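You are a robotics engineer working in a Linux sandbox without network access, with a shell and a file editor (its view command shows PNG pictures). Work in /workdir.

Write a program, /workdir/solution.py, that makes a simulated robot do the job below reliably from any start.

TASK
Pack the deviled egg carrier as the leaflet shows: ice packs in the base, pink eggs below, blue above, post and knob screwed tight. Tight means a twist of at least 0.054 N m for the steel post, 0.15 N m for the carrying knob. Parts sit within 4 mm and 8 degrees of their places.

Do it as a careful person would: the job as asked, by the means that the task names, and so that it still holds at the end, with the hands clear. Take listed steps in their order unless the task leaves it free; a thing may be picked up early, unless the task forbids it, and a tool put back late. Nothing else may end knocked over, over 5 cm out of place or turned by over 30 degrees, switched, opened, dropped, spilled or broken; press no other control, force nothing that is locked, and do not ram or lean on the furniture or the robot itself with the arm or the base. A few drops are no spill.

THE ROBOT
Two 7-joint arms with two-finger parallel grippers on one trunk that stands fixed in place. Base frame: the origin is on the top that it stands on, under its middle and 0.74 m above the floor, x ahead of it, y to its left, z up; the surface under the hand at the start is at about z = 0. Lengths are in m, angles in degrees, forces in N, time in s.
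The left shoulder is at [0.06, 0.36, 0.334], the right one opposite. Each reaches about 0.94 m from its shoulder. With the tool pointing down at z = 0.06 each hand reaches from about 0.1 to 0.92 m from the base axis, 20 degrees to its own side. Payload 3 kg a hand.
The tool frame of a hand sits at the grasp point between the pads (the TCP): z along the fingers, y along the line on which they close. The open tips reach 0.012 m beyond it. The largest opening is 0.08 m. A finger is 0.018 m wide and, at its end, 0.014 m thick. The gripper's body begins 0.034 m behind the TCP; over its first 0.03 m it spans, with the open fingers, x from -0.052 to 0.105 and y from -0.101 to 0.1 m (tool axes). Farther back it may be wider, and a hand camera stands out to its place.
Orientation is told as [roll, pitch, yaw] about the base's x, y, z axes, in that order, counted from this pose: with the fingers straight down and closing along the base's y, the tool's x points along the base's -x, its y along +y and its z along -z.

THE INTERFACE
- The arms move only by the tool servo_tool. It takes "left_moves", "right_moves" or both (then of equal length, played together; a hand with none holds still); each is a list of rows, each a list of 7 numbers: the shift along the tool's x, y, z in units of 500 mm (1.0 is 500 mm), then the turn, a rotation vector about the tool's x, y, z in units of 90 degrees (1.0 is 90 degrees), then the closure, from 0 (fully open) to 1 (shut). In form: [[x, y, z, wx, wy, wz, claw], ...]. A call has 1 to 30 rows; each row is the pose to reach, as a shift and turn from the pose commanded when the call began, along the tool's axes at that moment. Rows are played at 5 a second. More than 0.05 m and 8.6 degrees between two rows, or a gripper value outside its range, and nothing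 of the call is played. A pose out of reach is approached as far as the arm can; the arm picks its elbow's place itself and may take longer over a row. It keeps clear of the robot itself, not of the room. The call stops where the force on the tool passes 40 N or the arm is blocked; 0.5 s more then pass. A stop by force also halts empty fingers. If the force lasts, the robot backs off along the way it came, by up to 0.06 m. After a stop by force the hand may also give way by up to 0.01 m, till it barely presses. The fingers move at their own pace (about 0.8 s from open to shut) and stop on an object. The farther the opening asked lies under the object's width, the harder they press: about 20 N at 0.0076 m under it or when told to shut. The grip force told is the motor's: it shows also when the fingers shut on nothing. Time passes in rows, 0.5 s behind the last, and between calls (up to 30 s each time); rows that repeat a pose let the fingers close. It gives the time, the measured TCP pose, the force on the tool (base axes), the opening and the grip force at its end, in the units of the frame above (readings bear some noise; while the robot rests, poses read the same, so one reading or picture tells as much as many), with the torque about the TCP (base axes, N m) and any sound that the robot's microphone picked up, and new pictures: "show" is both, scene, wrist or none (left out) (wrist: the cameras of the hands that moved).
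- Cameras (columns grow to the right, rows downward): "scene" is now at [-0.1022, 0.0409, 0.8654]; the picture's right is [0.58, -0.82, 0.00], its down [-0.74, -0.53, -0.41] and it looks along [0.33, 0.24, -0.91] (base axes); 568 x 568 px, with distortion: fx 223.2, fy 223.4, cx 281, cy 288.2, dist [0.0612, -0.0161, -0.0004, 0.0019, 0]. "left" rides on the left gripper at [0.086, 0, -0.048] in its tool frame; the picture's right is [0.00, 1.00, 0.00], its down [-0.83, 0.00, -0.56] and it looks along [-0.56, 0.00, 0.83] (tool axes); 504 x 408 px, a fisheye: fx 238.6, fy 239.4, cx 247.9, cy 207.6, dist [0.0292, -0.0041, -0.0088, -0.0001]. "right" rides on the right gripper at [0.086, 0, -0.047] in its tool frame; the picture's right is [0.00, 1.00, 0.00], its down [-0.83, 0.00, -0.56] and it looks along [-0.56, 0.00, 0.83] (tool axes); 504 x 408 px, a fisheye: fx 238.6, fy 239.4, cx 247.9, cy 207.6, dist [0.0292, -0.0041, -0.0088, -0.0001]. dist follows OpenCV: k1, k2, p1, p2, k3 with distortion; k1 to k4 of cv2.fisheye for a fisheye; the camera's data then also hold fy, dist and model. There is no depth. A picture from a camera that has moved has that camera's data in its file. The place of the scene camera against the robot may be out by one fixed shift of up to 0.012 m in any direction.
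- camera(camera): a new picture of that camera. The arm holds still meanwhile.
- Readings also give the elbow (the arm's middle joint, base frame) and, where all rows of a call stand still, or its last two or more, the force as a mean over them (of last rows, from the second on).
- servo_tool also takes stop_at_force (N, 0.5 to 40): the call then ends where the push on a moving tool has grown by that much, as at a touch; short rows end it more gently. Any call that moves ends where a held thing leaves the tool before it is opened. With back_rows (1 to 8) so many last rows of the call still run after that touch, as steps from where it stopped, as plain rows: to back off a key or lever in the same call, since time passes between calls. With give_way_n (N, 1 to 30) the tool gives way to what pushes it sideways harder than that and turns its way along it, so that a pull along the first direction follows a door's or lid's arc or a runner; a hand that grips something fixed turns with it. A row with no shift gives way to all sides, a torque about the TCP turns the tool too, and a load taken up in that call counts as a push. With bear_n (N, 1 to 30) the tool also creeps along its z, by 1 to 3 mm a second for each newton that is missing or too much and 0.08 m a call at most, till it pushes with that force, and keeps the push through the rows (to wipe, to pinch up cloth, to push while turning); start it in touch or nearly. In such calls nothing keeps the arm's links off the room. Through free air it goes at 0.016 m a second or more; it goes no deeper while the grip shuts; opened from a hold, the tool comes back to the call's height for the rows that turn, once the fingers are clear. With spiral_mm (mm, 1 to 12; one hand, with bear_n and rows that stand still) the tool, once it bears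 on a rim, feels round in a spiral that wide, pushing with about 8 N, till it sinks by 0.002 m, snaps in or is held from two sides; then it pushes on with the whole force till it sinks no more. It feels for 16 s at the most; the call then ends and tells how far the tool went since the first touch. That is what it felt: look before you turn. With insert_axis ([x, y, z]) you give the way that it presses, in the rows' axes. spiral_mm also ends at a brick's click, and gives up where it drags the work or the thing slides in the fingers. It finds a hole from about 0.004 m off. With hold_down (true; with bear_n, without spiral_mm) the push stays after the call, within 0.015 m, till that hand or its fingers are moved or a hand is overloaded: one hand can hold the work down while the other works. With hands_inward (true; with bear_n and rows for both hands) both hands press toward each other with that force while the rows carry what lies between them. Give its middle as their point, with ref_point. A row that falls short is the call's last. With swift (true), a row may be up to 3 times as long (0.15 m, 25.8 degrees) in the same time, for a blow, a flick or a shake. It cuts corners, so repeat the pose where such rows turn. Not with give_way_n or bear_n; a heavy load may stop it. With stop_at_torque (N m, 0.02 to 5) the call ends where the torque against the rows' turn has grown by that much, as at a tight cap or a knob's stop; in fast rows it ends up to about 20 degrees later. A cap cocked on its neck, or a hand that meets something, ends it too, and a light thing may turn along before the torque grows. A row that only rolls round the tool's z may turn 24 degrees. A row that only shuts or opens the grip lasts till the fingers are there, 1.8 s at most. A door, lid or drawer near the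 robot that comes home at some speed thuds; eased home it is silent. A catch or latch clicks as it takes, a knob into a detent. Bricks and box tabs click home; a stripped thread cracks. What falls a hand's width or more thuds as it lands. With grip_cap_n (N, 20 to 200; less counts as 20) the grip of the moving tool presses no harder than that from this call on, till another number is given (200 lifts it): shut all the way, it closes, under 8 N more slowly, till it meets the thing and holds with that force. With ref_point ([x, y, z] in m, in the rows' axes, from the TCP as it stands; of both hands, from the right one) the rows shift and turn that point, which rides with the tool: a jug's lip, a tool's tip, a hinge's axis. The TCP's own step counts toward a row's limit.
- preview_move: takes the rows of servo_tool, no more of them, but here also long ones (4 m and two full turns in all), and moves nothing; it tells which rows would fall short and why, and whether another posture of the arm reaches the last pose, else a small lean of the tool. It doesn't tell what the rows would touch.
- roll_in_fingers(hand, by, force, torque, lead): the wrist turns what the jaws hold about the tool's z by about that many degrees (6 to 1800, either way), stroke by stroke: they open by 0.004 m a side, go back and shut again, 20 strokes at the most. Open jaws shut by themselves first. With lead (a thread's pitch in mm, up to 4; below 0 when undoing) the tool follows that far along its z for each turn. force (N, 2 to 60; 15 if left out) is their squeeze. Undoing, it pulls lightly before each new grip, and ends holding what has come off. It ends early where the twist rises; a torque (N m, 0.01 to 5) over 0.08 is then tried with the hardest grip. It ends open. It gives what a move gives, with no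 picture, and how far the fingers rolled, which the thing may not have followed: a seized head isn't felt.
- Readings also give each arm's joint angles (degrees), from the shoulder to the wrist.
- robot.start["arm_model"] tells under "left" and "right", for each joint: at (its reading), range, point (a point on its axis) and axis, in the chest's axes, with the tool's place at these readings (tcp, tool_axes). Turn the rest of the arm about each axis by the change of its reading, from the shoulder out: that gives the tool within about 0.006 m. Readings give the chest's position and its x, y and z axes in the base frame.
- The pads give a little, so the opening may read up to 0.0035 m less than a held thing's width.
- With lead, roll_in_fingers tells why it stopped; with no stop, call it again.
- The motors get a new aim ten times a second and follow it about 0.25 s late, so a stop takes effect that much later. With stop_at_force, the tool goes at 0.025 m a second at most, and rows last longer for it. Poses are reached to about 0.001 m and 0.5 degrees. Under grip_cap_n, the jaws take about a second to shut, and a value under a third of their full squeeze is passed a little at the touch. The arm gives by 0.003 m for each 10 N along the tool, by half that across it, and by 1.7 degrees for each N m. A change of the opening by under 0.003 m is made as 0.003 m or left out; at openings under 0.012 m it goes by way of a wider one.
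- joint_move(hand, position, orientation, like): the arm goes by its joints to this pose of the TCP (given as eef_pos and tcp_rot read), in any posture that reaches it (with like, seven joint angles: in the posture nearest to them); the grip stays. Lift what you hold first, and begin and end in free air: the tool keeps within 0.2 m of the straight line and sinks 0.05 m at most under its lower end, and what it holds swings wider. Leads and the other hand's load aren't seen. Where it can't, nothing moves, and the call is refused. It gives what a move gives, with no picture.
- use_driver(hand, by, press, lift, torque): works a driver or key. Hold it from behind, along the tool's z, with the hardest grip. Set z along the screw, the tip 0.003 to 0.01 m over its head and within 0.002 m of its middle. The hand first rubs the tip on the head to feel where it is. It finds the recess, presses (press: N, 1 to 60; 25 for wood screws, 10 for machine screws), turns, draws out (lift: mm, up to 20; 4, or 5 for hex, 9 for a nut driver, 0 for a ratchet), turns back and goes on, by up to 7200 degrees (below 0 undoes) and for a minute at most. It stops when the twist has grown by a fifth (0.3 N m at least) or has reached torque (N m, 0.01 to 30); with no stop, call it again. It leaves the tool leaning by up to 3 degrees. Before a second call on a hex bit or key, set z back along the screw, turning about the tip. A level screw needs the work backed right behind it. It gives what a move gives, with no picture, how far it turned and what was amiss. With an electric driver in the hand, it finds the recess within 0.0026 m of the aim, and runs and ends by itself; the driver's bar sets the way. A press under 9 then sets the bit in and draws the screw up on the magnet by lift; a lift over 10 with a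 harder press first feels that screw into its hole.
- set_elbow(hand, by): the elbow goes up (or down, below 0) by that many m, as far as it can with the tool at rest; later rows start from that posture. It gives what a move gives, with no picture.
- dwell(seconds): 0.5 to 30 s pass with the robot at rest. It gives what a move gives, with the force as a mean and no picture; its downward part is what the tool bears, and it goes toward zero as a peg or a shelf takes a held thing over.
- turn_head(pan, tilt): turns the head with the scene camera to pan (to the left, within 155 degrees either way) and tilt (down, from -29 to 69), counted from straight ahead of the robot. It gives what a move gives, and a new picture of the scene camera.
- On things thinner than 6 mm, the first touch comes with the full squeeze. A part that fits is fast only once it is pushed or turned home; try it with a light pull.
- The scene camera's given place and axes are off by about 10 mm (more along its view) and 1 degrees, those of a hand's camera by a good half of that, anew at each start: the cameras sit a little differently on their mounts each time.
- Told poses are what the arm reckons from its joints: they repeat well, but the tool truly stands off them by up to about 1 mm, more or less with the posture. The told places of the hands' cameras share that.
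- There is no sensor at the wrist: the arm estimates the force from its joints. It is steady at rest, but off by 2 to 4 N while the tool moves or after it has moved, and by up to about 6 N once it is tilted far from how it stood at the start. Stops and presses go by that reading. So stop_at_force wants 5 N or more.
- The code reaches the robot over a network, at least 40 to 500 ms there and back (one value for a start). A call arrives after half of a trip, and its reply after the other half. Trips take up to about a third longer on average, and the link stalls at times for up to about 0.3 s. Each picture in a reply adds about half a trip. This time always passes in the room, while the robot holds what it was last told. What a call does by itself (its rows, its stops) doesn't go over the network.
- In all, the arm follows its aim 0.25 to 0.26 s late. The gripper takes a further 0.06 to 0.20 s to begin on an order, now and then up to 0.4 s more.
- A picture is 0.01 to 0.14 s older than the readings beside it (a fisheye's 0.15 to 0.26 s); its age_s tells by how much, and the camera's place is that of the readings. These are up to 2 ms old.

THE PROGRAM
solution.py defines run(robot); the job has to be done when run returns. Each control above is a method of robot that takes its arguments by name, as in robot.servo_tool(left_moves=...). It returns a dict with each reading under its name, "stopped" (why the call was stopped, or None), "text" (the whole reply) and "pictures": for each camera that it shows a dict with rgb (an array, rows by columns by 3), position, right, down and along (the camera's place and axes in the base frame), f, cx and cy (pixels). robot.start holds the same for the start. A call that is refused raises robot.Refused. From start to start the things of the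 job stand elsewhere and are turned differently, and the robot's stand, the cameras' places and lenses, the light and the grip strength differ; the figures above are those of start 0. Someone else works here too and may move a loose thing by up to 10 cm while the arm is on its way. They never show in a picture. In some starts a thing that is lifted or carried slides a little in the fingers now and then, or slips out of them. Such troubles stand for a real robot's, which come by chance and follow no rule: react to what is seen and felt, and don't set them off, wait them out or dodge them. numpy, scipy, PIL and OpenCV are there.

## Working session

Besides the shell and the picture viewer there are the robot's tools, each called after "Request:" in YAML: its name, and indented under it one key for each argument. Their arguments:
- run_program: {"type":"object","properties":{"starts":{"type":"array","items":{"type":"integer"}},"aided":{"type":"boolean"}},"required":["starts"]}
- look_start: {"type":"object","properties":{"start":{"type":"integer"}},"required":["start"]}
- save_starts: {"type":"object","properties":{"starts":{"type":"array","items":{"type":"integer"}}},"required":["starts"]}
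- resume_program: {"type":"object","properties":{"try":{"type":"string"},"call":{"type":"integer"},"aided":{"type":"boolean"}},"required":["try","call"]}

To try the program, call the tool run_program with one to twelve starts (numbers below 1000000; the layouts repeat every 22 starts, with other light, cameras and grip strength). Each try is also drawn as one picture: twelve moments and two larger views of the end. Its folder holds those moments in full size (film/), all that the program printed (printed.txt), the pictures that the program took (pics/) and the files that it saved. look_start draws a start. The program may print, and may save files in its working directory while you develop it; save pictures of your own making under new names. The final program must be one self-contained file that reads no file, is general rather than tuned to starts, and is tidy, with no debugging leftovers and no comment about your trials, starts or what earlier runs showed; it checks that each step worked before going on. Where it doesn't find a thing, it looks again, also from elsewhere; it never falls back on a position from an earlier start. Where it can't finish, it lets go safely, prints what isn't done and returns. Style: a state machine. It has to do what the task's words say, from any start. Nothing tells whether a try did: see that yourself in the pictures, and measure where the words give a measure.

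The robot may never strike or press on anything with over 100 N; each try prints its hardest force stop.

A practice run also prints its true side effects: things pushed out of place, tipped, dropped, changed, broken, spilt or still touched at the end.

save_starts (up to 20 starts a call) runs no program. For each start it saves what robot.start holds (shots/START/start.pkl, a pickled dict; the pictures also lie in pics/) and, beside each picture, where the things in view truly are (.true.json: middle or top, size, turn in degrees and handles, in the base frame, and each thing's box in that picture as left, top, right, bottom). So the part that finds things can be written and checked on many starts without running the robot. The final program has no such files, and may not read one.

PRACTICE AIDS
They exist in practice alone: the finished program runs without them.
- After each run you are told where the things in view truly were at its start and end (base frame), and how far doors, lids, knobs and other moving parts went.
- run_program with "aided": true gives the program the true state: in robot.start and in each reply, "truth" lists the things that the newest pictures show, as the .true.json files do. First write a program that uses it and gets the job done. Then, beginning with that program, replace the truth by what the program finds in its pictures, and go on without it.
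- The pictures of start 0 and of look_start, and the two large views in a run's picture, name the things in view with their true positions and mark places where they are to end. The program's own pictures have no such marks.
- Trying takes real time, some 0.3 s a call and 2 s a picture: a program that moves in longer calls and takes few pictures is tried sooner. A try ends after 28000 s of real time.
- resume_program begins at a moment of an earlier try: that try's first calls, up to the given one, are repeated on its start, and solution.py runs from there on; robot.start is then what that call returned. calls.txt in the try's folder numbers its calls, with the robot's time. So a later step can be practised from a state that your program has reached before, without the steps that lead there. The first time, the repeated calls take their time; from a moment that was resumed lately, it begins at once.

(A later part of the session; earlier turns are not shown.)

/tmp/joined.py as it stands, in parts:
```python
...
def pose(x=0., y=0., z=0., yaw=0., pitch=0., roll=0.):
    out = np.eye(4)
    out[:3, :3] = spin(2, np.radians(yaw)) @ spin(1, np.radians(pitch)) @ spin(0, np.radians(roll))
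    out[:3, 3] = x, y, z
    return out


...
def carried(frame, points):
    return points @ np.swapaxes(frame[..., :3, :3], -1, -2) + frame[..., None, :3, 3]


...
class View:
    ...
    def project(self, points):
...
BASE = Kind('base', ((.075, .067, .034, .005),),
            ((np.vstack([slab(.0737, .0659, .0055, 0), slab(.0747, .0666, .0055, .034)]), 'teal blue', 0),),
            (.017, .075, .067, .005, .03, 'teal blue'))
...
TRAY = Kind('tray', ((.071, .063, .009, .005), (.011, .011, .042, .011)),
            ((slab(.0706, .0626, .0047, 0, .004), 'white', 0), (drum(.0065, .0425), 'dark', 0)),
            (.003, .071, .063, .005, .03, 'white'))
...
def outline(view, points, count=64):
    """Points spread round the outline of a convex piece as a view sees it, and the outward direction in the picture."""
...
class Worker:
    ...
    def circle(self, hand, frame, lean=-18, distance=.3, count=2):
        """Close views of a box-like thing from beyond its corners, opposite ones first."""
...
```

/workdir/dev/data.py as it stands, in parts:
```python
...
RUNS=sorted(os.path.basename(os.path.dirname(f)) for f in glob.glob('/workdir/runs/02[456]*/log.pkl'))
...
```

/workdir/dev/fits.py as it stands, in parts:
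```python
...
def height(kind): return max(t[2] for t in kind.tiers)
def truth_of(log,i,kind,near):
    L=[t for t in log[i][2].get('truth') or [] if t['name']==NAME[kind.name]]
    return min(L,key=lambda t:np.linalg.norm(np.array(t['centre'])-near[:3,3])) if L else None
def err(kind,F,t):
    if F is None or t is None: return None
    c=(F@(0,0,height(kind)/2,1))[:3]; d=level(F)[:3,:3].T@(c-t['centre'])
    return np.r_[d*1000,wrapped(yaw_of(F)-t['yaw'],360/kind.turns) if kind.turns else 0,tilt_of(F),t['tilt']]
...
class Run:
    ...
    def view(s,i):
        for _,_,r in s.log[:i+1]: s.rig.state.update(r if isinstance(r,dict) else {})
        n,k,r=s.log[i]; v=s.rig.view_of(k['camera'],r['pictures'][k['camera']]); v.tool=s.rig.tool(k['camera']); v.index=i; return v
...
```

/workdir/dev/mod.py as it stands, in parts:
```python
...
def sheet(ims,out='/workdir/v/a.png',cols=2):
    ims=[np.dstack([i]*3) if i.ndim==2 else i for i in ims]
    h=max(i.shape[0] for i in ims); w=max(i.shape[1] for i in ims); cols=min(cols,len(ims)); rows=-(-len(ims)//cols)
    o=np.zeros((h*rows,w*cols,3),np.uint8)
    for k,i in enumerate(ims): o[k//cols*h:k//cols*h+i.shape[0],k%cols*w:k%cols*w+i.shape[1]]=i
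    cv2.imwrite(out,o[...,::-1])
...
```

```bash
cd /workdir && export OMP_NUM_THREADS=1 && cat > dev/stats.py <<'E'
"""stats.py RUNS : error statistics of the logged close fits against the truth (fit axes; x is signed toward the camera)"""
import sys; sys.path.insert(0,'/workdir/dev')
from fits import *
import collections
G=collections.defaultdict(list)
for d in sorted(sum((glob.glob(f'/workdir/runs/{p}') for p in sys.argv[1].split(',')),[])):
    R=Run(os.path.basename(d))
    for f in R.fits:
        if not f['views'] or f['views'][0] is None or f['state'] in ('survey',): continue
        i=f['views'][-1]; kind=KIND[f['kind']]; t=truth_of(R.log,i,kind,f['guess'])
        if t is None or np.linalg.norm(np.array(t['centre'])-(f['guess']@(0,0,height(kind)/2,1))[:3])>.02: continue
        pic=next(iter(R.log[i][2]['pictures'].values())); s=np.sign((np.linalg.inv(f['guess'])@np.r_[pic['position'],1])[:2]); sg=np.r_[s,1,1]
        e,g=err(kind,f['out'],t),err(kind,f['guess'],t)
        G[(f['state'][:12],f['kind'].split()[-1],len(f['views'])>1,f['step'] if kind in (BASE,TRAY) and f['state']!='take' and f['step'] in (9,14,15,16) else 0)].append((d[-7:],i,None if e is None else e[:4]*sg,g[:4]*sg))
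f3=lambda a:' '.join('%5.1f'%x for x in a)
for k,L in sorted(G.items()):
    if len(sys.argv)>2 and not any(w in k[1] for w in sys.argv[2].split(',')): continue
    E=np.array([e for *_,e,g in L if e is not None]).reshape(-1,4); Gs=np.array([g for *_,g in L])
    print(f'{k[0]:12s} {k[1]:5s}{"*" if k[2] else " "}{k[3]:2d} n{len(E):3d}/{len(L):3d}',*(('mean',f3(E.mean(0)),'sd',f3(E.std(0)),'max',f3(np.abs(E).max(0))) if len(E) else ()),'| guess rms',f3(np.sqrt((Gs**2).mean(0))))
    if len(sys.argv)>3 and sys.argv[3] in k[0]:
        for d,i,e,g in L: print('     ',d,i,'None' if e is None else f3(e),'|',f3(g))
E
python3 dev/stats.py '042*'
```

```text
in_hand      base   0 n 14/ 14 mean  -0.0  -1.7  -0.6  -0.5 sd   0.6   1.7   0.4   0.7 max   1.0   4.4   1.4   1.7 | guess rms   0.3   2.2   0.6   0.2
in_hand      cover  0 n 15/ 16 mean   0.2   0.6  -0.5   0.1 sd   1.1   1.1   0.9   2.1 max   3.1   4.5   2.3   7.5 | guess rms   1.3   2.0   0.8   2.8
in_hand      egg    0 n110/115 mean  -0.1  -0.1  -0.6  -0.0 sd   0.9   0.8   0.9   0.8 max   3.4   3.8   4.5   2.6 | guess rms   0.7   0.5   0.8   0.8
in_hand      pack   0 n 39/ 40 mean  -0.1   0.1   0.1  -0.0 sd   1.0   0.7   1.2   0.7 max   2.9   1.6   3.1   1.4 | guess rms   1.0   0.6   2.1   0.7
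in_hand      post   0 n  4/  8 mean   1.6   0.3   0.0   0.0 sd   0.9   0.8   0.5   0.0 max   2.7   1.2   0.7   0.0 | guess rms   0.7   0.4   0.5   0.0
in_hand      tray   0 n 12/ 12 mean   0.2   0.2   0.0  -0.3 sd   0.3   0.7   0.8   0.3 max   0.8   1.0   2.1   0.8 | guess rms   0.4   0.7   1.0   0.3
in_hand      tray   9 n 18/ 18 mean   0.2   0.2  -0.1  -0.3 sd   0.6   0.6   0.5   0.5 max   1.2   1.4   1.3   1.1 | guess rms   0.9   0.6   0.4   3.5
look_at_seat base   0 n 19/ 19 mean  -0.6  -0.2  -0.3  -0.2 sd   1.3   0.6   0.1   0.3 max   4.6   1.1   0.5   0.7 | guess rms   1.6   1.4   0.2   1.1
look_at_seat base * 0 n  6/  6 mean  -0.4  -0.4  -0.4  -0.0 sd   0.7   0.9   0.1   0.3 max   1.2   1.7   0.5   0.4 | guess rms   0.8   1.4   0.4   3.7
look_at_seat base * 9 n  7/  7 mean  -0.5  -0.3   0.2   0.1 sd   2.2   1.2   0.2   0.6 max   3.8   2.4   0.6   1.0 | guess rms   1.6   0.6   0.3   0.6
look_at_seat base *14 n  2/  6 mean  -2.2  -0.9   0.3  -0.3 sd   2.4   0.6   0.1   0.1 max   4.5   1.5   0.4   0.4 | guess rms   2.1   2.2   0.3   5.2
look_at_seat cover* 0 n  2/  2 mean  -0.5   0.6  -1.5  -0.8 sd   0.1   0.1   0.7   0.5 max   0.7   0.7   2.2   1.3 | guess rms   3.3   0.6   7.1  10.1
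look_at_seat egg    0 n 49/ 49 mean   0.1  -0.1  -0.8  -0.2 sd   0.6   0.5   0.5   0.7 max   1.5   1.0   1.9   2.0 | guess rms   1.0   0.6   0.8   1.0
look_at_seat egg  * 0 n  1/  1 mean   0.2   0.1   0.2   1.1 sd   0.0   0.0   0.0   0.0 max   0.2   0.1   0.2   1.1 | guess rms   3.4   0.2   1.2   0.3
look_at_seat pack   0 n 19/ 19 mean  -0.6  -0.3  -1.7  -0.2 sd   2.2   0.9   1.0   0.5 max   6.1   2.5   4.2   1.0 | guess rms   2.5   1.2   2.3   0.4
look_at_seat tray   0 n 41/ 41 mean   0.1   0.3   0.1  -0.0 sd   0.8   0.4   0.3   0.2 max   1.9   1.0   0.6   0.6 | guess rms   1.1   0.6   0.3   0.3
look_at_seat tray * 0 n  7/  7 mean  -0.2  -0.1   0.8   0.1 sd   0.6   0.6   0.5   0.3 max   1.0   0.8   1.6   0.4 | guess rms   0.7   0.9   0.4   0.3
look_at_seat tray * 9 n  5/  5 mean  -0.4  -0.4   0.4   0.1 sd   0.2   0.3   0.4   0.4 max   0.8   0.9   1.1   0.6 | guess rms   1.8   1.1   0.4   4.1
look_for_gui base   0 n 25/ 25 mean  -0.6   0.5  -0.2   0.0 sd   1.1   0.7   0.1   0.6 max   3.6   2.2   0.6   2.3 | guess rms   1.4   0.8   0.3   0.3
look_for_gui base   9 n  7/  7 mean  -0.6   0.8   0.2  -0.2 sd   2.0   0.9   0.2   0.8 max   3.8   2.6   0.5   1.4 | guess rms   1.8   0.7   0.3   0.5
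look_for_gui base  14 n  0/  8 | guess rms   2.1   1.7   0.3   0.6
look_for_gui tray   0 n 47/ 47 mean   0.0   0.4   0.1  -0.1 sd   1.0   0.4   0.3   0.3 max   3.1   1.4   0.7   0.9 | guess rms   0.9   0.6   0.3   0.3
press        base   0 n 34/ 34 mean   0.6  -0.8  -0.4   0.1 sd   0.7   1.7   0.2   0.4 max   2.1   4.8   0.9   0.9 | guess rms   1.2   1.7   0.4   0.5
put          base   0 n  7/  7 mean  -0.0  -1.0  -0.1  -0.1 sd   0.7   0.9   0.1   0.5 max   1.1   2.6   0.3   1.0 | guess rms   0.8   2.6   0.0   0.8
put          egg    0 n 11/ 11 mean   0.2  -0.3  -0.6   0.0 sd   0.5   0.5   0.0   0.6 max   1.0   1.3   0.6   1.1 | guess rms   1.0   1.5   0.5   0.7
put          pack   0 n  1/  1 mean  -1.1   0.9   0.0   0.2 sd   0.0   0.0   0.0   0.0 max   1.1   0.9   0.0   0.2 | guess rms   2.1   0.7   0.0   1.0
put          tray   9 n  2/  2 mean  -0.2  -0.1  -0.0  -0.2 sd   0.4   0.4   0.1   0.4 max   0.5   0.5   0.2   0.6 | guess rms   1.2   0.0   0.0   1.0
screw        tray   9 n 12/ 12 mean   0.5   0.1   0.2   0.0 sd   0.5   0.5   0.2   0.3 max   1.5   1.0   0.5   0.5 | guess rms   0.5   1.1   0.3   1.2
square_up    base *14 n  8/  8 mean   0.0  -0.9   0.2   0.2 sd   1.8   1.3   0.2   0.9 max   3.1   2.9   0.5   1.5 | guess rms   1.2   0.8   0.3   0.8
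square_up    tray *14 n  6/  6 mean   0.3   0.1   0.3   0.0 sd   0.4   0.3   0.1   0.2 max   0.8   0.5   0.5   0.4 | guess rms   2.0   1.4   0.3   1.3
take         base   0 n  7/  7 mean  -0.4  -1.4  -0.3   0.0 sd   0.5   1.6   0.1   0.3 max   1.1   3.9   0.6   0.5 | guess rms   0.7   0.6   0.3   0.4
take         block  0 n  1/  1 mean   1.2   0.1  -0.0   0.2 sd   0.0   0.0   0.0   0.0 max   1.2   0.1   0.0   0.2 | guess rms   0.4   0.8   0.1   0.3
take         cover  0 n  8/  8 mean   0.1   0.1  -0.8  -0.1 sd   0.7   0.5   0.2   0.3 max   1.2   0.9   1.0   0.7 | guess rms   0.7   0.4   1.2   0.6
take         egg    0 n 63/ 63 mean  -0.1   0.0  -0.7   0.0 sd   0.6   0.6   0.3   0.8 max   1.6   1.7   1.4   2.2 | guess rms   0.5   0.6   0.7   1.0
take         pack   0 n 27/ 27 mean  -0.3   0.3  -0.3  -0.1 sd   0.8   0.4   0.1   0.3 max   2.6   1.5   0.5   0.9 | guess rms   0.7   0.7   0.3   0.5
take         tray   0 n 15/ 15 mean   0.2   0.2   0.1   0.1 sd   0.6   0.7   0.2   0.3 max   1.4   1.4   0.6   0.5 | guess rms   0.6   0.6   0.2   0.3
```

```bash
cd /workdir && export OMP_NUM_THREADS=1 && cat > dev/worst.py <<'E'
"""worst.py RUNS kind [state] [n] [step]: crops of the worst fits: red = fit, green = truth"""
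import sys; sys.path.insert(0,'/workdir/dev')
from fits import *
out=[]; st=sys.argv[3] if len(sys.argv)>3 else ''
for d in sorted(sum((glob.glob(f'/workdir/runs/{p}') for p in sys.argv[1].split(',')),[])):
    R=Run(os.path.basename(d)); mine=[]
    for f in R.fits:
        if not f['views'] or f['views'][0] is None or sys.argv[2] not in f['kind'] or st not in f['state'] or (len(sys.argv)>5 and f['step']!=int(sys.argv[5])): continue
        i=f['views'][-1]; kind=KIND[f['kind']]; t=truth_of(R.log,i,kind,f['guess'])
        if t is None: continue
        e=err(kind,f['out'],t); mine.append((99 if e is None else np.hypot(*e[:2]),i,f,t,e))
    for s,i,f,t,e in sorted(mine,key=lambda m:-m[0])[:1]:
        kind=KIND[f['kind']]; v=R.view(i); T=pose(*t['centre'][:2],t['centre'][2]-height(kind)/2,t['yaw']); P=np.vstack([v.project(outline(v,carried(T,p))[0]) for p,*_ in kind.outlines])
        lo,hi=P.min(0)-12,P.max(0)+12; size=470; sc=size/(hi-lo).max(); c=(lo+hi)/2; M=np.array([[sc,0,size/2-c[0]*sc],[0,sc,size/2-c[1]*sc]])
        im=cv2.warpAffine(v.rgb,M,(size,size),flags=cv2.INTER_CUBIC); im=np.uint8(255*(im/max(np.percentile(im,99),1)).clip(0,1)**.75)
        for F,col in ((T,(0,255,0)),(f['out'],(255,0,0))):
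            for p,*_ in kind.outlines if F is not None else ():
                for q in v.project(outline(v,carried(F,p))[0]): cv2.circle(im,tuple(np.int32((M@np.r_[q,1])*16)),16,col,-1,cv2.LINE_AA,4)
        cv2.putText(im,f"{d[-7:]} c{i} {f['state'][:8]} "+('None' if e is None else '%.1f %.1f'%tuple(e[:2])),(3,14),0,.5,(255,255,0)); out.append((s,im))
sheet([im for s,im in sorted(out,key=lambda o:-o[0])[:int(sys.argv[4]) if len(sys.argv)>4 else 6]],cols=3)
E
python3 dev/worst.py '042_start1,042_start2,042_start13,042_start8,042_start0,042_start20' base '' 6 2
```

```text
(no output)
```

View /workdir/v/a.png

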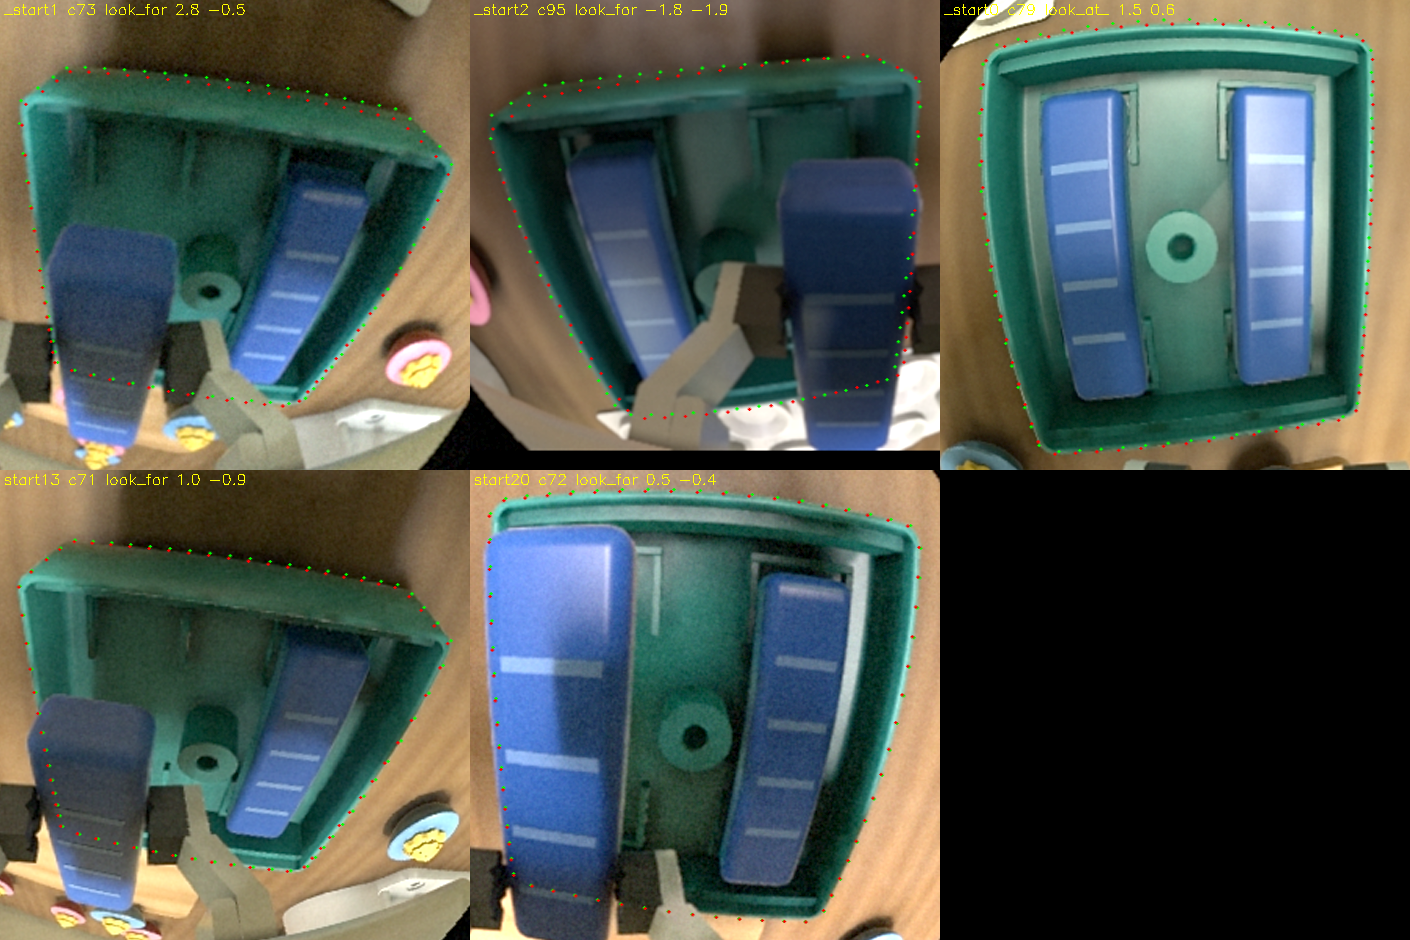

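```bash
cd /workdir; wc -l src/*.py; cat build.sh; cat src/c_view.py src/d_parts.py
```

```text
   209 src/a_arm.py
   162 src/b_room.py
   134 src/c_view.py
    65 src/d_parts.py
   241 src/e_find.py
   136 src/f_rig.py
   143 src/g_table.py
   319 src/h_plan.py
   140 src/i_steps.py
   250 src/j_work.py
   351 src/k_job.py
  2150 total
#!/bin/sh
cd /workdir; if [ "$1" = final ]; then cat src/*.py > solution.py; else cat src/*.py dev/rec.py > solution.py; fi; python3 -m pyflakes solution.py 2>/dev/null; python3 -c "import ast;ast.parse(open('solution.py').read())"; wc -l solution.py


# ---------------------------------------------------------------------------------------------------------------------
# Pictures
# ---------------------------------------------------------------------------------------------------------------------

# Each material's range of tints, as log(red / green) and log(blue / green) counted from the table's wood.
TINTS = {'wood': ((.02, .06), (-.1, -.38)), 'white': ((-.27, .37), (-.24, .2)), 'teal': ((-.62, .35), (-2.5, .2)),
         'navy': ((-.68, .95), (-1., 1.2)), 'blue': ((-.48, .48), (-.68, .68)), 'pink': ((.04, .47), (.3, .56)),
         'yolk': ((-.07, -.6), (0, -1.5)), 'red': ((.6, -.1), (2., .2)), 'green': ((-.7, -.4), (-1.8, -.5))}


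class Camera:
    """What is learnt about one camera: how it truly sits on its mount, and how it renders the table's wood."""

    def __init__(self):
        self.fix = np.zeros(6)
        self.wood = None


class View:
    """One picture with its geometry. Pixels that show the robot itself or the lens's border are masked out."""

    def __init__(self, picture, camera, robot_balls):
        self.camera = camera
        self.rgb = np.asarray(picture['rgb'])
        self.told_place = np.array(picture['position'], float)
        axes = np.array([picture['right'], picture['down'], picture['along']], float).T
        self.told_axes = Rotation.from_matrix(axes).as_matrix()
        self.focal = np.array([picture['f'], picture['fy']])
        self.centre = np.array([picture['cx'], picture['cy']])
        self.dist = np.array(picture['dist'], float)
        self.fisheye = picture['model'] == 'fisheye'
        self.aim()
        self.clear = self.clear_pixels(robot_balls)
        red, green, blue = cv2.split(np.log(cv2.GaussianBlur(self.rgb.astype(np.float32), (0, 0), .7) + 3))
        self.tint = np.dstack([red - green, blue - green, (red + green + blue) / 3])
        self.looks = {'pale': 3 * self.tint[..., 2], 'dark': -2 * self.tint[..., 2]}

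    @cached_property
    def shares(self):
        """For each material, how likely each pixel is to show it."""
        tints, weights = self.tint[..., :2] - self.camera.wood[:2].astype(np.float32), []
        for start, end in np.float32(list(TINTS.values())):
            along = ((tints - start) @ (end - start) / ((end - start) ** 2).sum()).clip(0, 1)
            miss = ((tints - start - along[..., None] * (end - start)) ** 2).sum(-1)
            weights.append(1 / (miss + .003) ** 2)
        return dict(zip(TINTS, np.uint8(255 * (weights / np.sum(weights, 0)))))

    def likeness(self, look):
        """An image that is about 1 higher on surfaces of that look than beside them."""
        if look not in self.looks:
            self.looks[look] = sum(self.shares[name] / np.float32(255) for name in look.split())
        return self.looks[look]

    def aim(self):
        self.place = self.told_place + self.told_axes @ self.camera.fix[:3]
        self.axes = self.told_axes @ cv2.Rodrigues(self.camera.fix[3:])[0]

    def project(self, points):
        seen, k = (points - self.place) @ self.axes, self.dist
        if self.fisheye:
            radius = np.hypot(seen[..., 0], seen[..., 1]) + 1e-12
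            angle = np.arctan2(radius, seen[..., 2])
            bent = angle * np.polyval([*k[3::-1], 1], np.minimum(angle, 1.3) ** 2)
            return seen[..., :2] * (bent / radius)[..., None] * self.focal + self.centre
        flat = seen[..., :2] / np.maximum(seen[..., 2:], 1e-3)
        square = (flat ** 2).sum(-1, keepdims=True)
        bent = flat * np.polyval([k[4], k[1], k[0], 1], np.minimum(square, 3.5))
        return (bent + 2 * flat * (flat @ k[[3, 2]])[..., None] + square * k[[3, 2]]) * self.focal + self.centre

    def sight(self, pixels):
        """Directions of a hand camera's pixels, in the camera's own axes."""
        flat = (pixels - self.centre) / self.focal
        bent = np.linalg.norm(flat, axis=-1, keepdims=True) + 1e-12
        angle = bent
        for _ in range(6):
            angle = bent / np.polyval([*self.dist[3::-1], 1], angle ** 2)
        return np.concatenate([flat * np.sin(angle) / bent, np.cos(angle)], -1)

    def clear_pixels(self, robot_balls):
        clear = np.full(self.rgb.shape[:2], 0 if self.fisheye else 1, np.uint8)
        if self.fisheye:
            cv2.circle(clear, tuple(int(v) for v in self.centre), int(1.08 * self.focal[0]), 1, -1)
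            clear[int(self.centre[1] + .58 * self.focal[1]):] = 0
        clear[:2] = clear[-2:] = clear[:, :2] = clear[:, -2:] = 0
        turns = np.linspace(0, 2 * np.pi, 12, endpoint=False)
        for *middle, radius in robot_balls:
            way = np.array(middle) - self.place
            if way @ self.axes[:, 2] > radius / 2 and np.linalg.norm(way) > 1.5 * radius:
                across = np.linalg.svd(way[None])[2][1:]
                rim = middle + 1.1 * radius * np.column_stack([np.cos(turns), np.sin(turns)]) @ across
                cv2.fillPoly(clear, [self.project(rim).clip(-3000, 3000).round().astype(np.int32)], 0)
        return clear

    def sample(self, image, points, pixels=None):
        """An image's values where points are seen, and whether they are in clear view."""
        pixels = self.project(points) if pixels is None else pixels
        grid = pixels.reshape(len(pixels), -1, 2).clip(-9, 3000).astype(np.float32)
        values = cv2.remap(image, grid, None, cv2.INTER_LINEAR).reshape(pixels.shape[:-1] + image.shape[2:])
        return values, cv2.remap(self.clear, grid, None, cv2.INTER_NEAREST).reshape(pixels.shape[:-1]) > 0


def table_grid(xs, ys, height=0.):
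    return np.stack([*np.meshgrid(xs, ys, indexing='ij'), np.full((len(xs), len(ys)), height)], -1)


def learn_wood(views):
    """Notes for each camera the tint of the table, which is the reddest of the large surfaces that it sees."""
    grid = table_grid(np.arange(.05, .7, .01), np.arange(-.4, .9, .01))
    for camera in {view.camera for view in views}:
        samples = [view.sample(view.tint, grid) for view in views if view.camera is camera]
        tints = np.vstack([tint[seen] for tint, seen in samples] + [np.zeros((1, 3))])
        low, high = np.percentile(tints[:, 0], (65, 90))
        camera.wood = np.median(tints[(tints[:, 0] >= low) & (tints[:, 0] <= high)], 0)


def find_walls(views):
    """The x of the back wall and the y of the left wall: the lines at which the table's wood ends. None if unseen."""
    lines = np.arange(0, 1.1, .003), np.arange(-.6, 1.4, .003)
    support = [np.zeros(len(line)) for line in lines]
    for view in views:
        tint, seen = view.sample(view.tint, table_grid(*lines))
        red = cv2.blur(tint[..., 0] - view.camera.wood[0], (3, 3))
        for axis in (0, 1):
            inner, outer = np.roll(red, 3, axis), np.roll(red, -3, axis)
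            wood = seen & (np.abs(red) < .09)
            ends = np.roll(wood, 3, axis) & np.roll(wood, 8, axis) & np.roll(seen, -3, axis) & (inner - outer > .08)
            beyond = np.roll(wood, -12, axis)
            support[axis] += ((inner - outer).clip(0, .2) / .2 * ends - 2 * beyond).sum(1 - axis)
    support = [np.convolve(counts, np.ones(3) / 3, 'same') for counts in support]
    if min(counts.max() for counts in support) < 12:
        return None
    return np.array([line[np.argmax(counts)] for line, counts in zip(lines, support)])


# ---------------------------------------------------------------------------------------------------------------------
# The things on the table. Each has its origin in the middle of its underside, with x along its length.
# ---------------------------------------------------------------------------------------------------------------------

def slab(half_x, half_y, corner, *heights):
    """The corner points of a rounded rectangle, at each of some heights."""
    turns = np.radians([quarter + part for quarter in range(0, 360, 90) for part in np.linspace(.1, 89.9, 7)])
    ring = np.column_stack([np.cos(turns), np.sin(turns)])
    ring = ring * corner + np.sign(ring) * (half_x - corner, half_y - corner)
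    return np.vstack([np.column_stack([ring, np.full(len(ring), height)]) for height in heights])


def drum(radius, *heights):
    return slab(radius, radius, radius, *heights)


@dataclass(frozen=True, eq=False)
class Kind:
    name: str
    tiers: tuple     # what it fills, as boxes: half length, half width, top, corner radius
    outlines: tuple  # how it looks, as convex pieces: points, look, roughness
    mark: tuple      # how it shows from above: height, half length, half width, corner radius, band width, look
    turns: int = 2   # how often it is the same in a full turn; 0 if it is round


def egg_kind(colour, look):
    white = [drum(share, height) * (.027, .0205, 1) for share, height in ((.45, 0), (.75, .006), (.97, .013), (1, .017))]
    yolk = [drum(1, .018, .022) * (.0145, .0125, 1), drum(.008, .029)]
    return Kind(f'{colour} egg', ((.027, .0205, .018, .02), (.014, .013, .031, .013)),
                ((np.vstack(white), look, 0), (np.vstack(yolk), 'yolk wood', .0015)),
                (.021, .024, .024, .024, .011, colour))


BASE = Kind('base', ((.075, .067, .034, .005),),
            ((np.vstack([slab(.0737, .0659, .0055, 0), slab(.0747, .0666, .0055, .034)]), 'teal blue', 0),),
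            (.017, .075, .067, .005, .03, 'teal blue'))
PACK = Kind('ice pack', ((.057, .015, .02, .004),),
            ((np.vstack([slab(.0528, .0108, .001, 0), slab(.0566, .0146, .0047, .004, .0185),
                         slab(.0551, .0131, .003, .02)]), 'navy blue', 0),), (.012, .057, .016, .004, .02, 'navy'))
TRAY = Kind('tray', ((.071, .063, .009, .005), (.011, .011, .042, .011)),
            ((slab(.0706, .0626, .0047, 0, .004), 'white', 0), (drum(.0065, .0425), 'dark', 0)),
            (.003, .071, .063, .005, .03, 'white'))
PINK, BLUE = egg_kind('pink', 'pink'), egg_kind('blue', 'blue teal')
POST = Kind('post', ((.006, .006, .123, .006),), ((drum(.006, .008, .109), 'dark', 0),), (), 0)
COVER = Kind('cover', ((.079, .071, .093, .004), (.017, .017, .107, .017)),
             ((drum(.0168, .0925, .1075), 'teal blue', 0), (slab(.0777, .0698, .0046, 0, .092), 'white', .0008)),
             (.1, .018, .018, .018, .02, 'teal'))
KNOB = Kind('knob', ((.019, .019, .033, .019),),
            ((np.vstack([drum(.0183, .019, .03), drum(.0163, .033)]), 'teal blue', .0008),),
            (.025, .02, .02, .02, .02, 'teal'), 0)
BLOCK = Kind('block', ((.025, .025, .034, .001),), ((slab(.025, .025, .001, .034), 'pale', 0),),
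             (.034, .025, .025, .001, .017, 'pale'), 4)
BOARD = Kind('board', ((.135, .075, .01, .012),), ((slab(.135, .075, .012, .01), 'pale', .001),),
             (.01, .135, .075, .012, .03, 'pale'))
EGGS = (PINK, BLUE)


def boxes_of(kind, frame):
    """The boxes that a thing fills, grown by as much as its tilt needs."""
    lean = np.sin(np.radians(tilt_of(frame))) if frame[2, 2] > 0 else 1.
    return [box(shifted(frame, frame[:3, 2] * top / 2), half_x + lean * top / 2, half_y + lean * top / 2,
                frame[2, 3] + top * frame[2, 2].clip(0) + lean * half_y, corner)
            for half_x, half_y, top, corner in kind.tiers]
```

```bash
cd /workdir; cat src/e_find.py
```

```text
# ---------------------------------------------------------------------------------------------------------------------
# Finding things in pictures
# ---------------------------------------------------------------------------------------------------------------------

CELL = .003
EDGE_WEIGHT = .5
BARE = .55
STAND_WIDTH = .42
STAND_SLOPE = 1.4
CLUTTER_HEIGHT = .08

# How far a pose may be off: metres along the thing's x, y, z and radians about them.
FLAT = np.array([.02, .02, .0005, 1e-4, 1e-4, .5])
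FREE = np.array([.02, .02, .01, .3, .3, .5])


def outline(view, points, count=64):
    """Points spread round the outline of a convex piece as a view sees it, and the outward direction in the picture."""
    ways = points - view.place
    axes = np.linalg.svd(ways.mean(0)[None])[2]
    seen = ways @ axes.T
    flat = seen[:, 1:] / np.abs(seen[:, :1]).clip(1e-3)
    ring = cv2.convexHull(np.float32(flat * 1000), returnPoints=False)[:, 0]
    corners = points[np.append(ring, ring[0])]
    unit = (corners - view.place) / np.linalg.norm(corners - view.place, axis=1, keepdims=True)
    run = np.append(0, np.cumsum(np.linalg.norm(np.diff(unit, axis=0), axis=1))) * view.focal[0]
    stops = np.linspace(0, run[-1], int(np.clip(run[-1] / 3, 10, count)), endpoint=False)
    behind, here, ahead = (np.column_stack([np.interp(stops + by, run[:-1], column, period=run[-1])
                                            for column in corners[:-1].T]) for by in (-1, 0, 1))
    along = view.project(ahead) - view.project(behind)
    outward = along[:, ::-1] * (1, -1) / np.linalg.norm(along, axis=1, keepdims=True).clip(1e-9)
    return here, outward * np.sign((outward * (view.project(here) - view.project(points.mean(0)))).sum())


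def edges(view, image, points, outward, reach):
    """Across each outline point, the offset in pixels at which a look ends (NaN if nowhere), and if it is in view."""
    offsets = np.arange(-reach - 3, reach + 3.1, .5)
    pixels = view.project(points)[:, None] + offsets[:, None] * outward[:, None]
    values, seen = view.sample(image, None, pixels)
    seen = seen[:, np.abs(offsets) < 3.1].all(1)
    drop = np.minimum(values[:, :-12], values[:, 3:-9]) - np.maximum(values[:, 9:-3], values[:, 12:])
    slope = values[:, 5:-7] - values[:, 7:-5]
    best = np.argmax((drop.clip(None, .8) + .5 * slope.clip(0, 1)) * np.exp(-.5 * (offsets[6:-6] / reach) ** 2), axis=1)
    rows = np.arange(len(points))
    colours = view.sample(view.rgb, None, pixels)[0].astype(float)
    change = np.linalg.norm(colours[:, 2:] - colours[:, :-2], axis=-1)
    window = best[:, None] + np.arange(1, 10)
    weights = change[rows[:, None], window] ** 3 + 1e-9
    found = (offsets[window + 1] * weights).sum(1) / weights.sum(1)
    return np.where(seen & (drop[rows, best] > .3), found, np.nan), seen


def nudged(frame, by):
    step = np.eye(4)
    step[:3, :3], step[:3, 3] = cv2.Rodrigues(by[3:])[0], by[:3]
    return frame @ step


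def marks_of(pieces, frame, views, reach, hidden=None):
    """The edges that lie near a thing's outlines, view by view; and how many outline points are in view."""
    marks, in_view = [], 0
    for view, (corners, look, roughness) in itertools.product(views, pieces):
        points, outward = outline(view, carried(frame, corners))
        offsets, seen = edges(view, view.likeness(look), points, outward, reach)
        if hidden is not None:
            seen &= ~hidden(view, points)
        used = seen & ~np.isnan(offsets)
        in_view += int(seen.sum())
        slack = np.hypot(1, roughness * view.focal[0] / np.linalg.norm(points.mean(0) - view.place))
        aims, outward = ((view.project(points) * outward).sum(1) + offsets) / slack, outward / slack
        marks.append((view, carried(np.linalg.inv(frame), points[used]), outward[used], aims[used]))
    return marks, in_view


def misses(marks, frame):
    """By how many pixels a thing's outlines miss those edges if it has a given pose."""
    return np.concatenate([(view.project(carried(frame, own)) * outward).sum(1) - aims
                           for view, own, outward, aims in marks] + [[]])


def fit(pieces, guess, views, doubt, reaches=(8, 5, 3, 2), hidden=None):
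    """Moves a guessed pose till its outlines lie on the edges in the pictures.

    Gives the pose, the share of the outline in view that agrees with it, and how many outline points were in view.
    """
    by = np.zeros(6)
    for reach in reaches:
        marks, in_view = marks_of(pieces, nudged(guess, by), views, reach, hidden)
        miss = misses(marks, nudged(guess, by))
        slopes = np.column_stack([(misses(marks, nudged(guess, by + step)) - miss) / 1e-5 for step in np.eye(6) * 1e-5])
        step = np.zeros(6)
        for tolerance in np.geomspace(reach, reach / 4, 5):
            weighted = slopes.T / (1 + ((miss + slopes @ step) / tolerance) ** 2) ** 2 / 4
            step = -np.linalg.solve(weighted @ slopes + np.diag(doubt ** -2), weighted @ miss + by / doubt ** 2)
        by = by + step
    frame = nudged(guess, by)
    return frame, float((np.abs(misses(marks, frame)) < 1.2).sum() / max(in_view, 1)), in_view


def shared_details(views):
    """For details that two views show: the numbers of both views, and the sight lines in their cameras' axes."""
    sift = cv2.SIFT_create(nfeatures=1200, contrastThreshold=.012, enable_precise_upscale=True)
    details, pairs = [], []
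    for view in views:
        grey = cv2.normalize(view.tint[..., 2].clip(2.5, None), None, 0, 255, cv2.NORM_MINMAX, cv2.CV_8U)
        points, codes = sift.detectAndCompute(grey, cv2.erode(view.clear, np.ones((7, 7))))
        details.append((view.sight(cv2.KeyPoint_convert(points)), codes, np.array([point.size for point in points])))
    for a, b in itertools.combinations(range(len(views)), 2):
        for best, second in cv2.BFMatcher().knnMatch(details[a][1], details[b][1], k=2):
            if best.distance < .75 * second.distance and details[a][2][best.queryIdx] < 9:
                pairs.append((a, b, *details[a][0][best.queryIdx], *details[b][0][best.trainIdx]))
    return np.array(pairs).reshape(-1, 8)


def calibrate(views, pairs, things=()):
    """Finds how the hand cameras truly sit: so that the sight lines to shared details meet.

    That leaves their height open. It is settled by things that stand on the table, whose places are refined as well.
    """
    cameras = list({view.camera: None for view in views})
    a, b = pairs[:, :2].T.astype(int)

    def unpacked(values):
        fixes, slips = values[:6 * len(cameras)].reshape(-1, 6), values[6 * len(cameras):].reshape(-1, 3)
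        for view in views:
            view.camera.fix = fixes[cameras.index(view.camera)]
            view.aim()
        return [level(thing.frame, 0.) @ pose(x, y, 0, 1000 * turn) for thing, (x, y, turn) in zip(things, slips)]

    def all_misses(values):
        frames = unpacked(values)
        places, axes = np.array([view.place for view in views]), np.array([view.axes for view in views])
        first, second = np.einsum('nij,nj->ni', axes[a], pairs[:, 2:5]), np.einsum('nij,nj->ni', axes[b], pairs[:, 5:])
        span = places[b] - places[a]
        scale = np.sqrt((np.cross(first, span) ** 2 + np.cross(second, span) ** 2).sum(1) + 1e-12)
        return np.concatenate([(np.cross(first, second) * span).sum(1) / scale * views[0].focal[0], values * 10]
                              + [EDGE_WEIGHT * misses(each, frame) for each, frame in zip(marks, frames)])

    values = np.concatenate([camera.fix for camera in cameras] + [np.zeros(3 * len(things))])
    for tolerance in (1, .5, .3) if things else (4, 2, 1, .5, .3):
        marks = [marks_of(thing.kind.outlines[:1], frame, views_of(views, frame, 12), 1.5 + 2 * tolerance)[0]
                 for thing, frame in zip(things, unpacked(values))]
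        values = least_squares(all_misses, values, loss='cauchy', f_scale=tolerance, x_scale=.01, ftol=1e-4).x
    for thing, frame in zip(things, unpacked(values)):
        thing.frame = frame


def views_of(views, frame, count=6):
    """The nearest views that have a place in clear sight."""
    point = frame[None, :3, 3] + (0, 0, .01)
    views = [view for view in views if view.sample(view.clear, point)[1][0]]
    return sorted(views, key=lambda view: np.linalg.norm(view.place - point))[:count]


def from_above(views, look, xs, ys, height):
    """How like a look each cell of a level plane is, as a mean over the views; and whether any view sees it."""
    grid = table_grid(xs, ys, height)
    total, weight = np.zeros((2, len(xs), len(ys)), np.float32)
    for view in views:
        values, seen = view.sample(view.likeness(look), grid)
        if look == 'pale':
            on_wood = seen * view.sample(view.likeness('wood yolk'), grid)[0]
            usual = cv2.blur(values * on_wood, (99, 99)) / (cv2.blur(on_wood, (99, 99)) + 1e-6)
            values = ((values - usual) * on_wood).clip(-.5, 1.2)
        nearness = seen * ((view.place[2] - height) / ((grid - view.place) ** 2).sum(-1)) ** 2
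        total += values * nearness
        weight += nearness
    return total / (weight + 1e-9), weight > 0


def candidates(kind, views, xs, ys, count, floor=0.):
    """The likeliest poses of a kind of thing that lies at some height, by how well its mark fits the views from above."""
    height, half_x, half_y, corner, band, look = kind.mark
    image, seen = from_above(views, look, xs, ys, floor + height)
    span = np.arange(-(size := int((np.hypot(half_x, half_y) + .02) / CELL)), size + 1) * CELL
    yaws = np.arange(0, 360 / kind.turns, 10 if half_x > .03 else 22.5) if kind.turns and corner < half_x else [0.]
    scores = []
    for yaw in yaws:
        rim = plan_distance(table_grid(span, span), np.array(box(pose(yaw=yaw), half_x, half_y, 0, corner)))[0]
        inside, around = (rim < 0) & (rim > -band), (rim > .003) & (rim < .016)
        scores.append(cv2.filter2D(image, -1, inside / inside.sum() - around / around.sum()))
    best, score = np.argmax(scores, 0), np.max(scores, 0) * seen
    found = []
    while len(found) < count and score.max() > .22:
        i, j = np.unravel_index(np.argmax(score), score.shape)
        found.append((pose(xs[i], ys[j], floor, yaws[best[i, j]]), score[i, j]))
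        cv2.circle(score, (int(j), int(i)), int(max(1.6 * half_y, .03) / CELL), 0, -1)
    return found


def pin_down(kind, guess, views, doubt):
    """A thing's pose from a rough place, with its turn still open; and how well the pictures agree."""
    views = views_of(views, guess)
    if not views:
        return guess, 0.
    round_mark = kind.mark[3] == kind.mark[1]
    yaws = [0] if kind.turns != 2 or kind in (PACK, BOARD) else np.arange(0, 180, 22.5) if round_mark else (0, 90)
    trials = [fit(kind.outlines, guess @ pose(yaw=yaw), views[:4], doubt, (7, 5, 3)) for yaw in yaws]
    return fit(kind.outlines, max(trials, key=lambda trial: trial[1])[0], views, doubt, (5, 3, 2, 2))[:2]


def find(kind, views, xs, ys, count, taken):
    """Up to count things of a kind that lie on the table outside the boxes that are taken, the surest first."""
    found = []
    for guess, score in candidates(kind, views, xs, ys, count + 8):
        others = np.array(taken + [each for _, frame in found for each in boxes_of(kind, frame)])
        if plan_distance(guess[:3, 3], others)[0].min() > .004:
            frame, agreement = pin_down(kind, guess, views, FREE if kind in EGGS else FLAT)
            if agreement > .45 and apart(frame, guess) < .015:
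                found.append((agreement + score, frame))
    return [frame for _, frame in sorted(found, key=lambda each: -each[0])[:count]]


def find_stands(views, walls):
    """The leaflets' sloping stands along the back wall, as wedges."""
    xs, ys = np.arange(walls[0] - .25, walls[0] - .06, CELL), np.arange(-.9, walls[1] - .01, CELL)
    wood = from_above(views, 'wood', xs, ys, 0.)[0]
    covered = np.percentile(wood[xs > walls[0] - .185], 85, axis=0) < BARE
    covered = np.concatenate([[0], cv2.medianBlur(np.uint8(covered)[None], 9)[0], [0]])
    stands = []
    for first, last in np.flatnonzero(np.diff(covered)).reshape(-1, 2):
        if (last - first) * CELL > STAND_WIDTH / 2:
            bare = wood[xs < walls[0] - .13, max(first, last - int(STAND_WIDTH / CELL)):last] > BARE
            feet = xs[np.argmax(np.cumsum(bare - .3, 0), 0)]
            depth = walls[0] - (np.median(feet[feet > xs[0]]) if (feet > xs[0]).any() else xs[0])
            stands.append(box(pose(walls[0] - depth / 2, ys[last - 3] - STAND_WIDTH / 2), depth / 2,
                              STAND_WIDTH / 2 + .008, STAND_SLOPE * depth / 2, slope=STAND_SLOPE))
    return stands


def find_clutter(views, walls, known):
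    """Tiles that cover whatever else stands on the table or is not seen. By the back wall, that may be a stand."""
    xs, ys = np.arange(.09, walls[0] - .04, .01), np.arange(-.7, walls[1] - .03, .01)
    from_known = plan_distance(table_grid(xs, ys)[:, :, None], np.array(known))[0].min(-1)
    filled = (from_above(views, 'wood', xs, ys, 0.)[0] < BARE) & (from_known > .015)
    filled = cv2.morphologyEx(np.uint8(filled), cv2.MORPH_OPEN, np.ones((3, 3)))
    tiles = filled[:len(xs) // 3 * 3, :len(ys) // 3 * 3].reshape(len(xs) // 3, 3, -1, 3).sum((1, 3))
    tops = (STAND_SLOPE * (xs[:, None] - walls[0] + .23) * (from_known > .1)).clip(CLUTTER_HEIGHT)
    return [box(pose(xs[i], ys[j]), .022, .022, tops[i, j], .01) for i, j in np.argwhere(tiles > 1) * 3 + 1]
```

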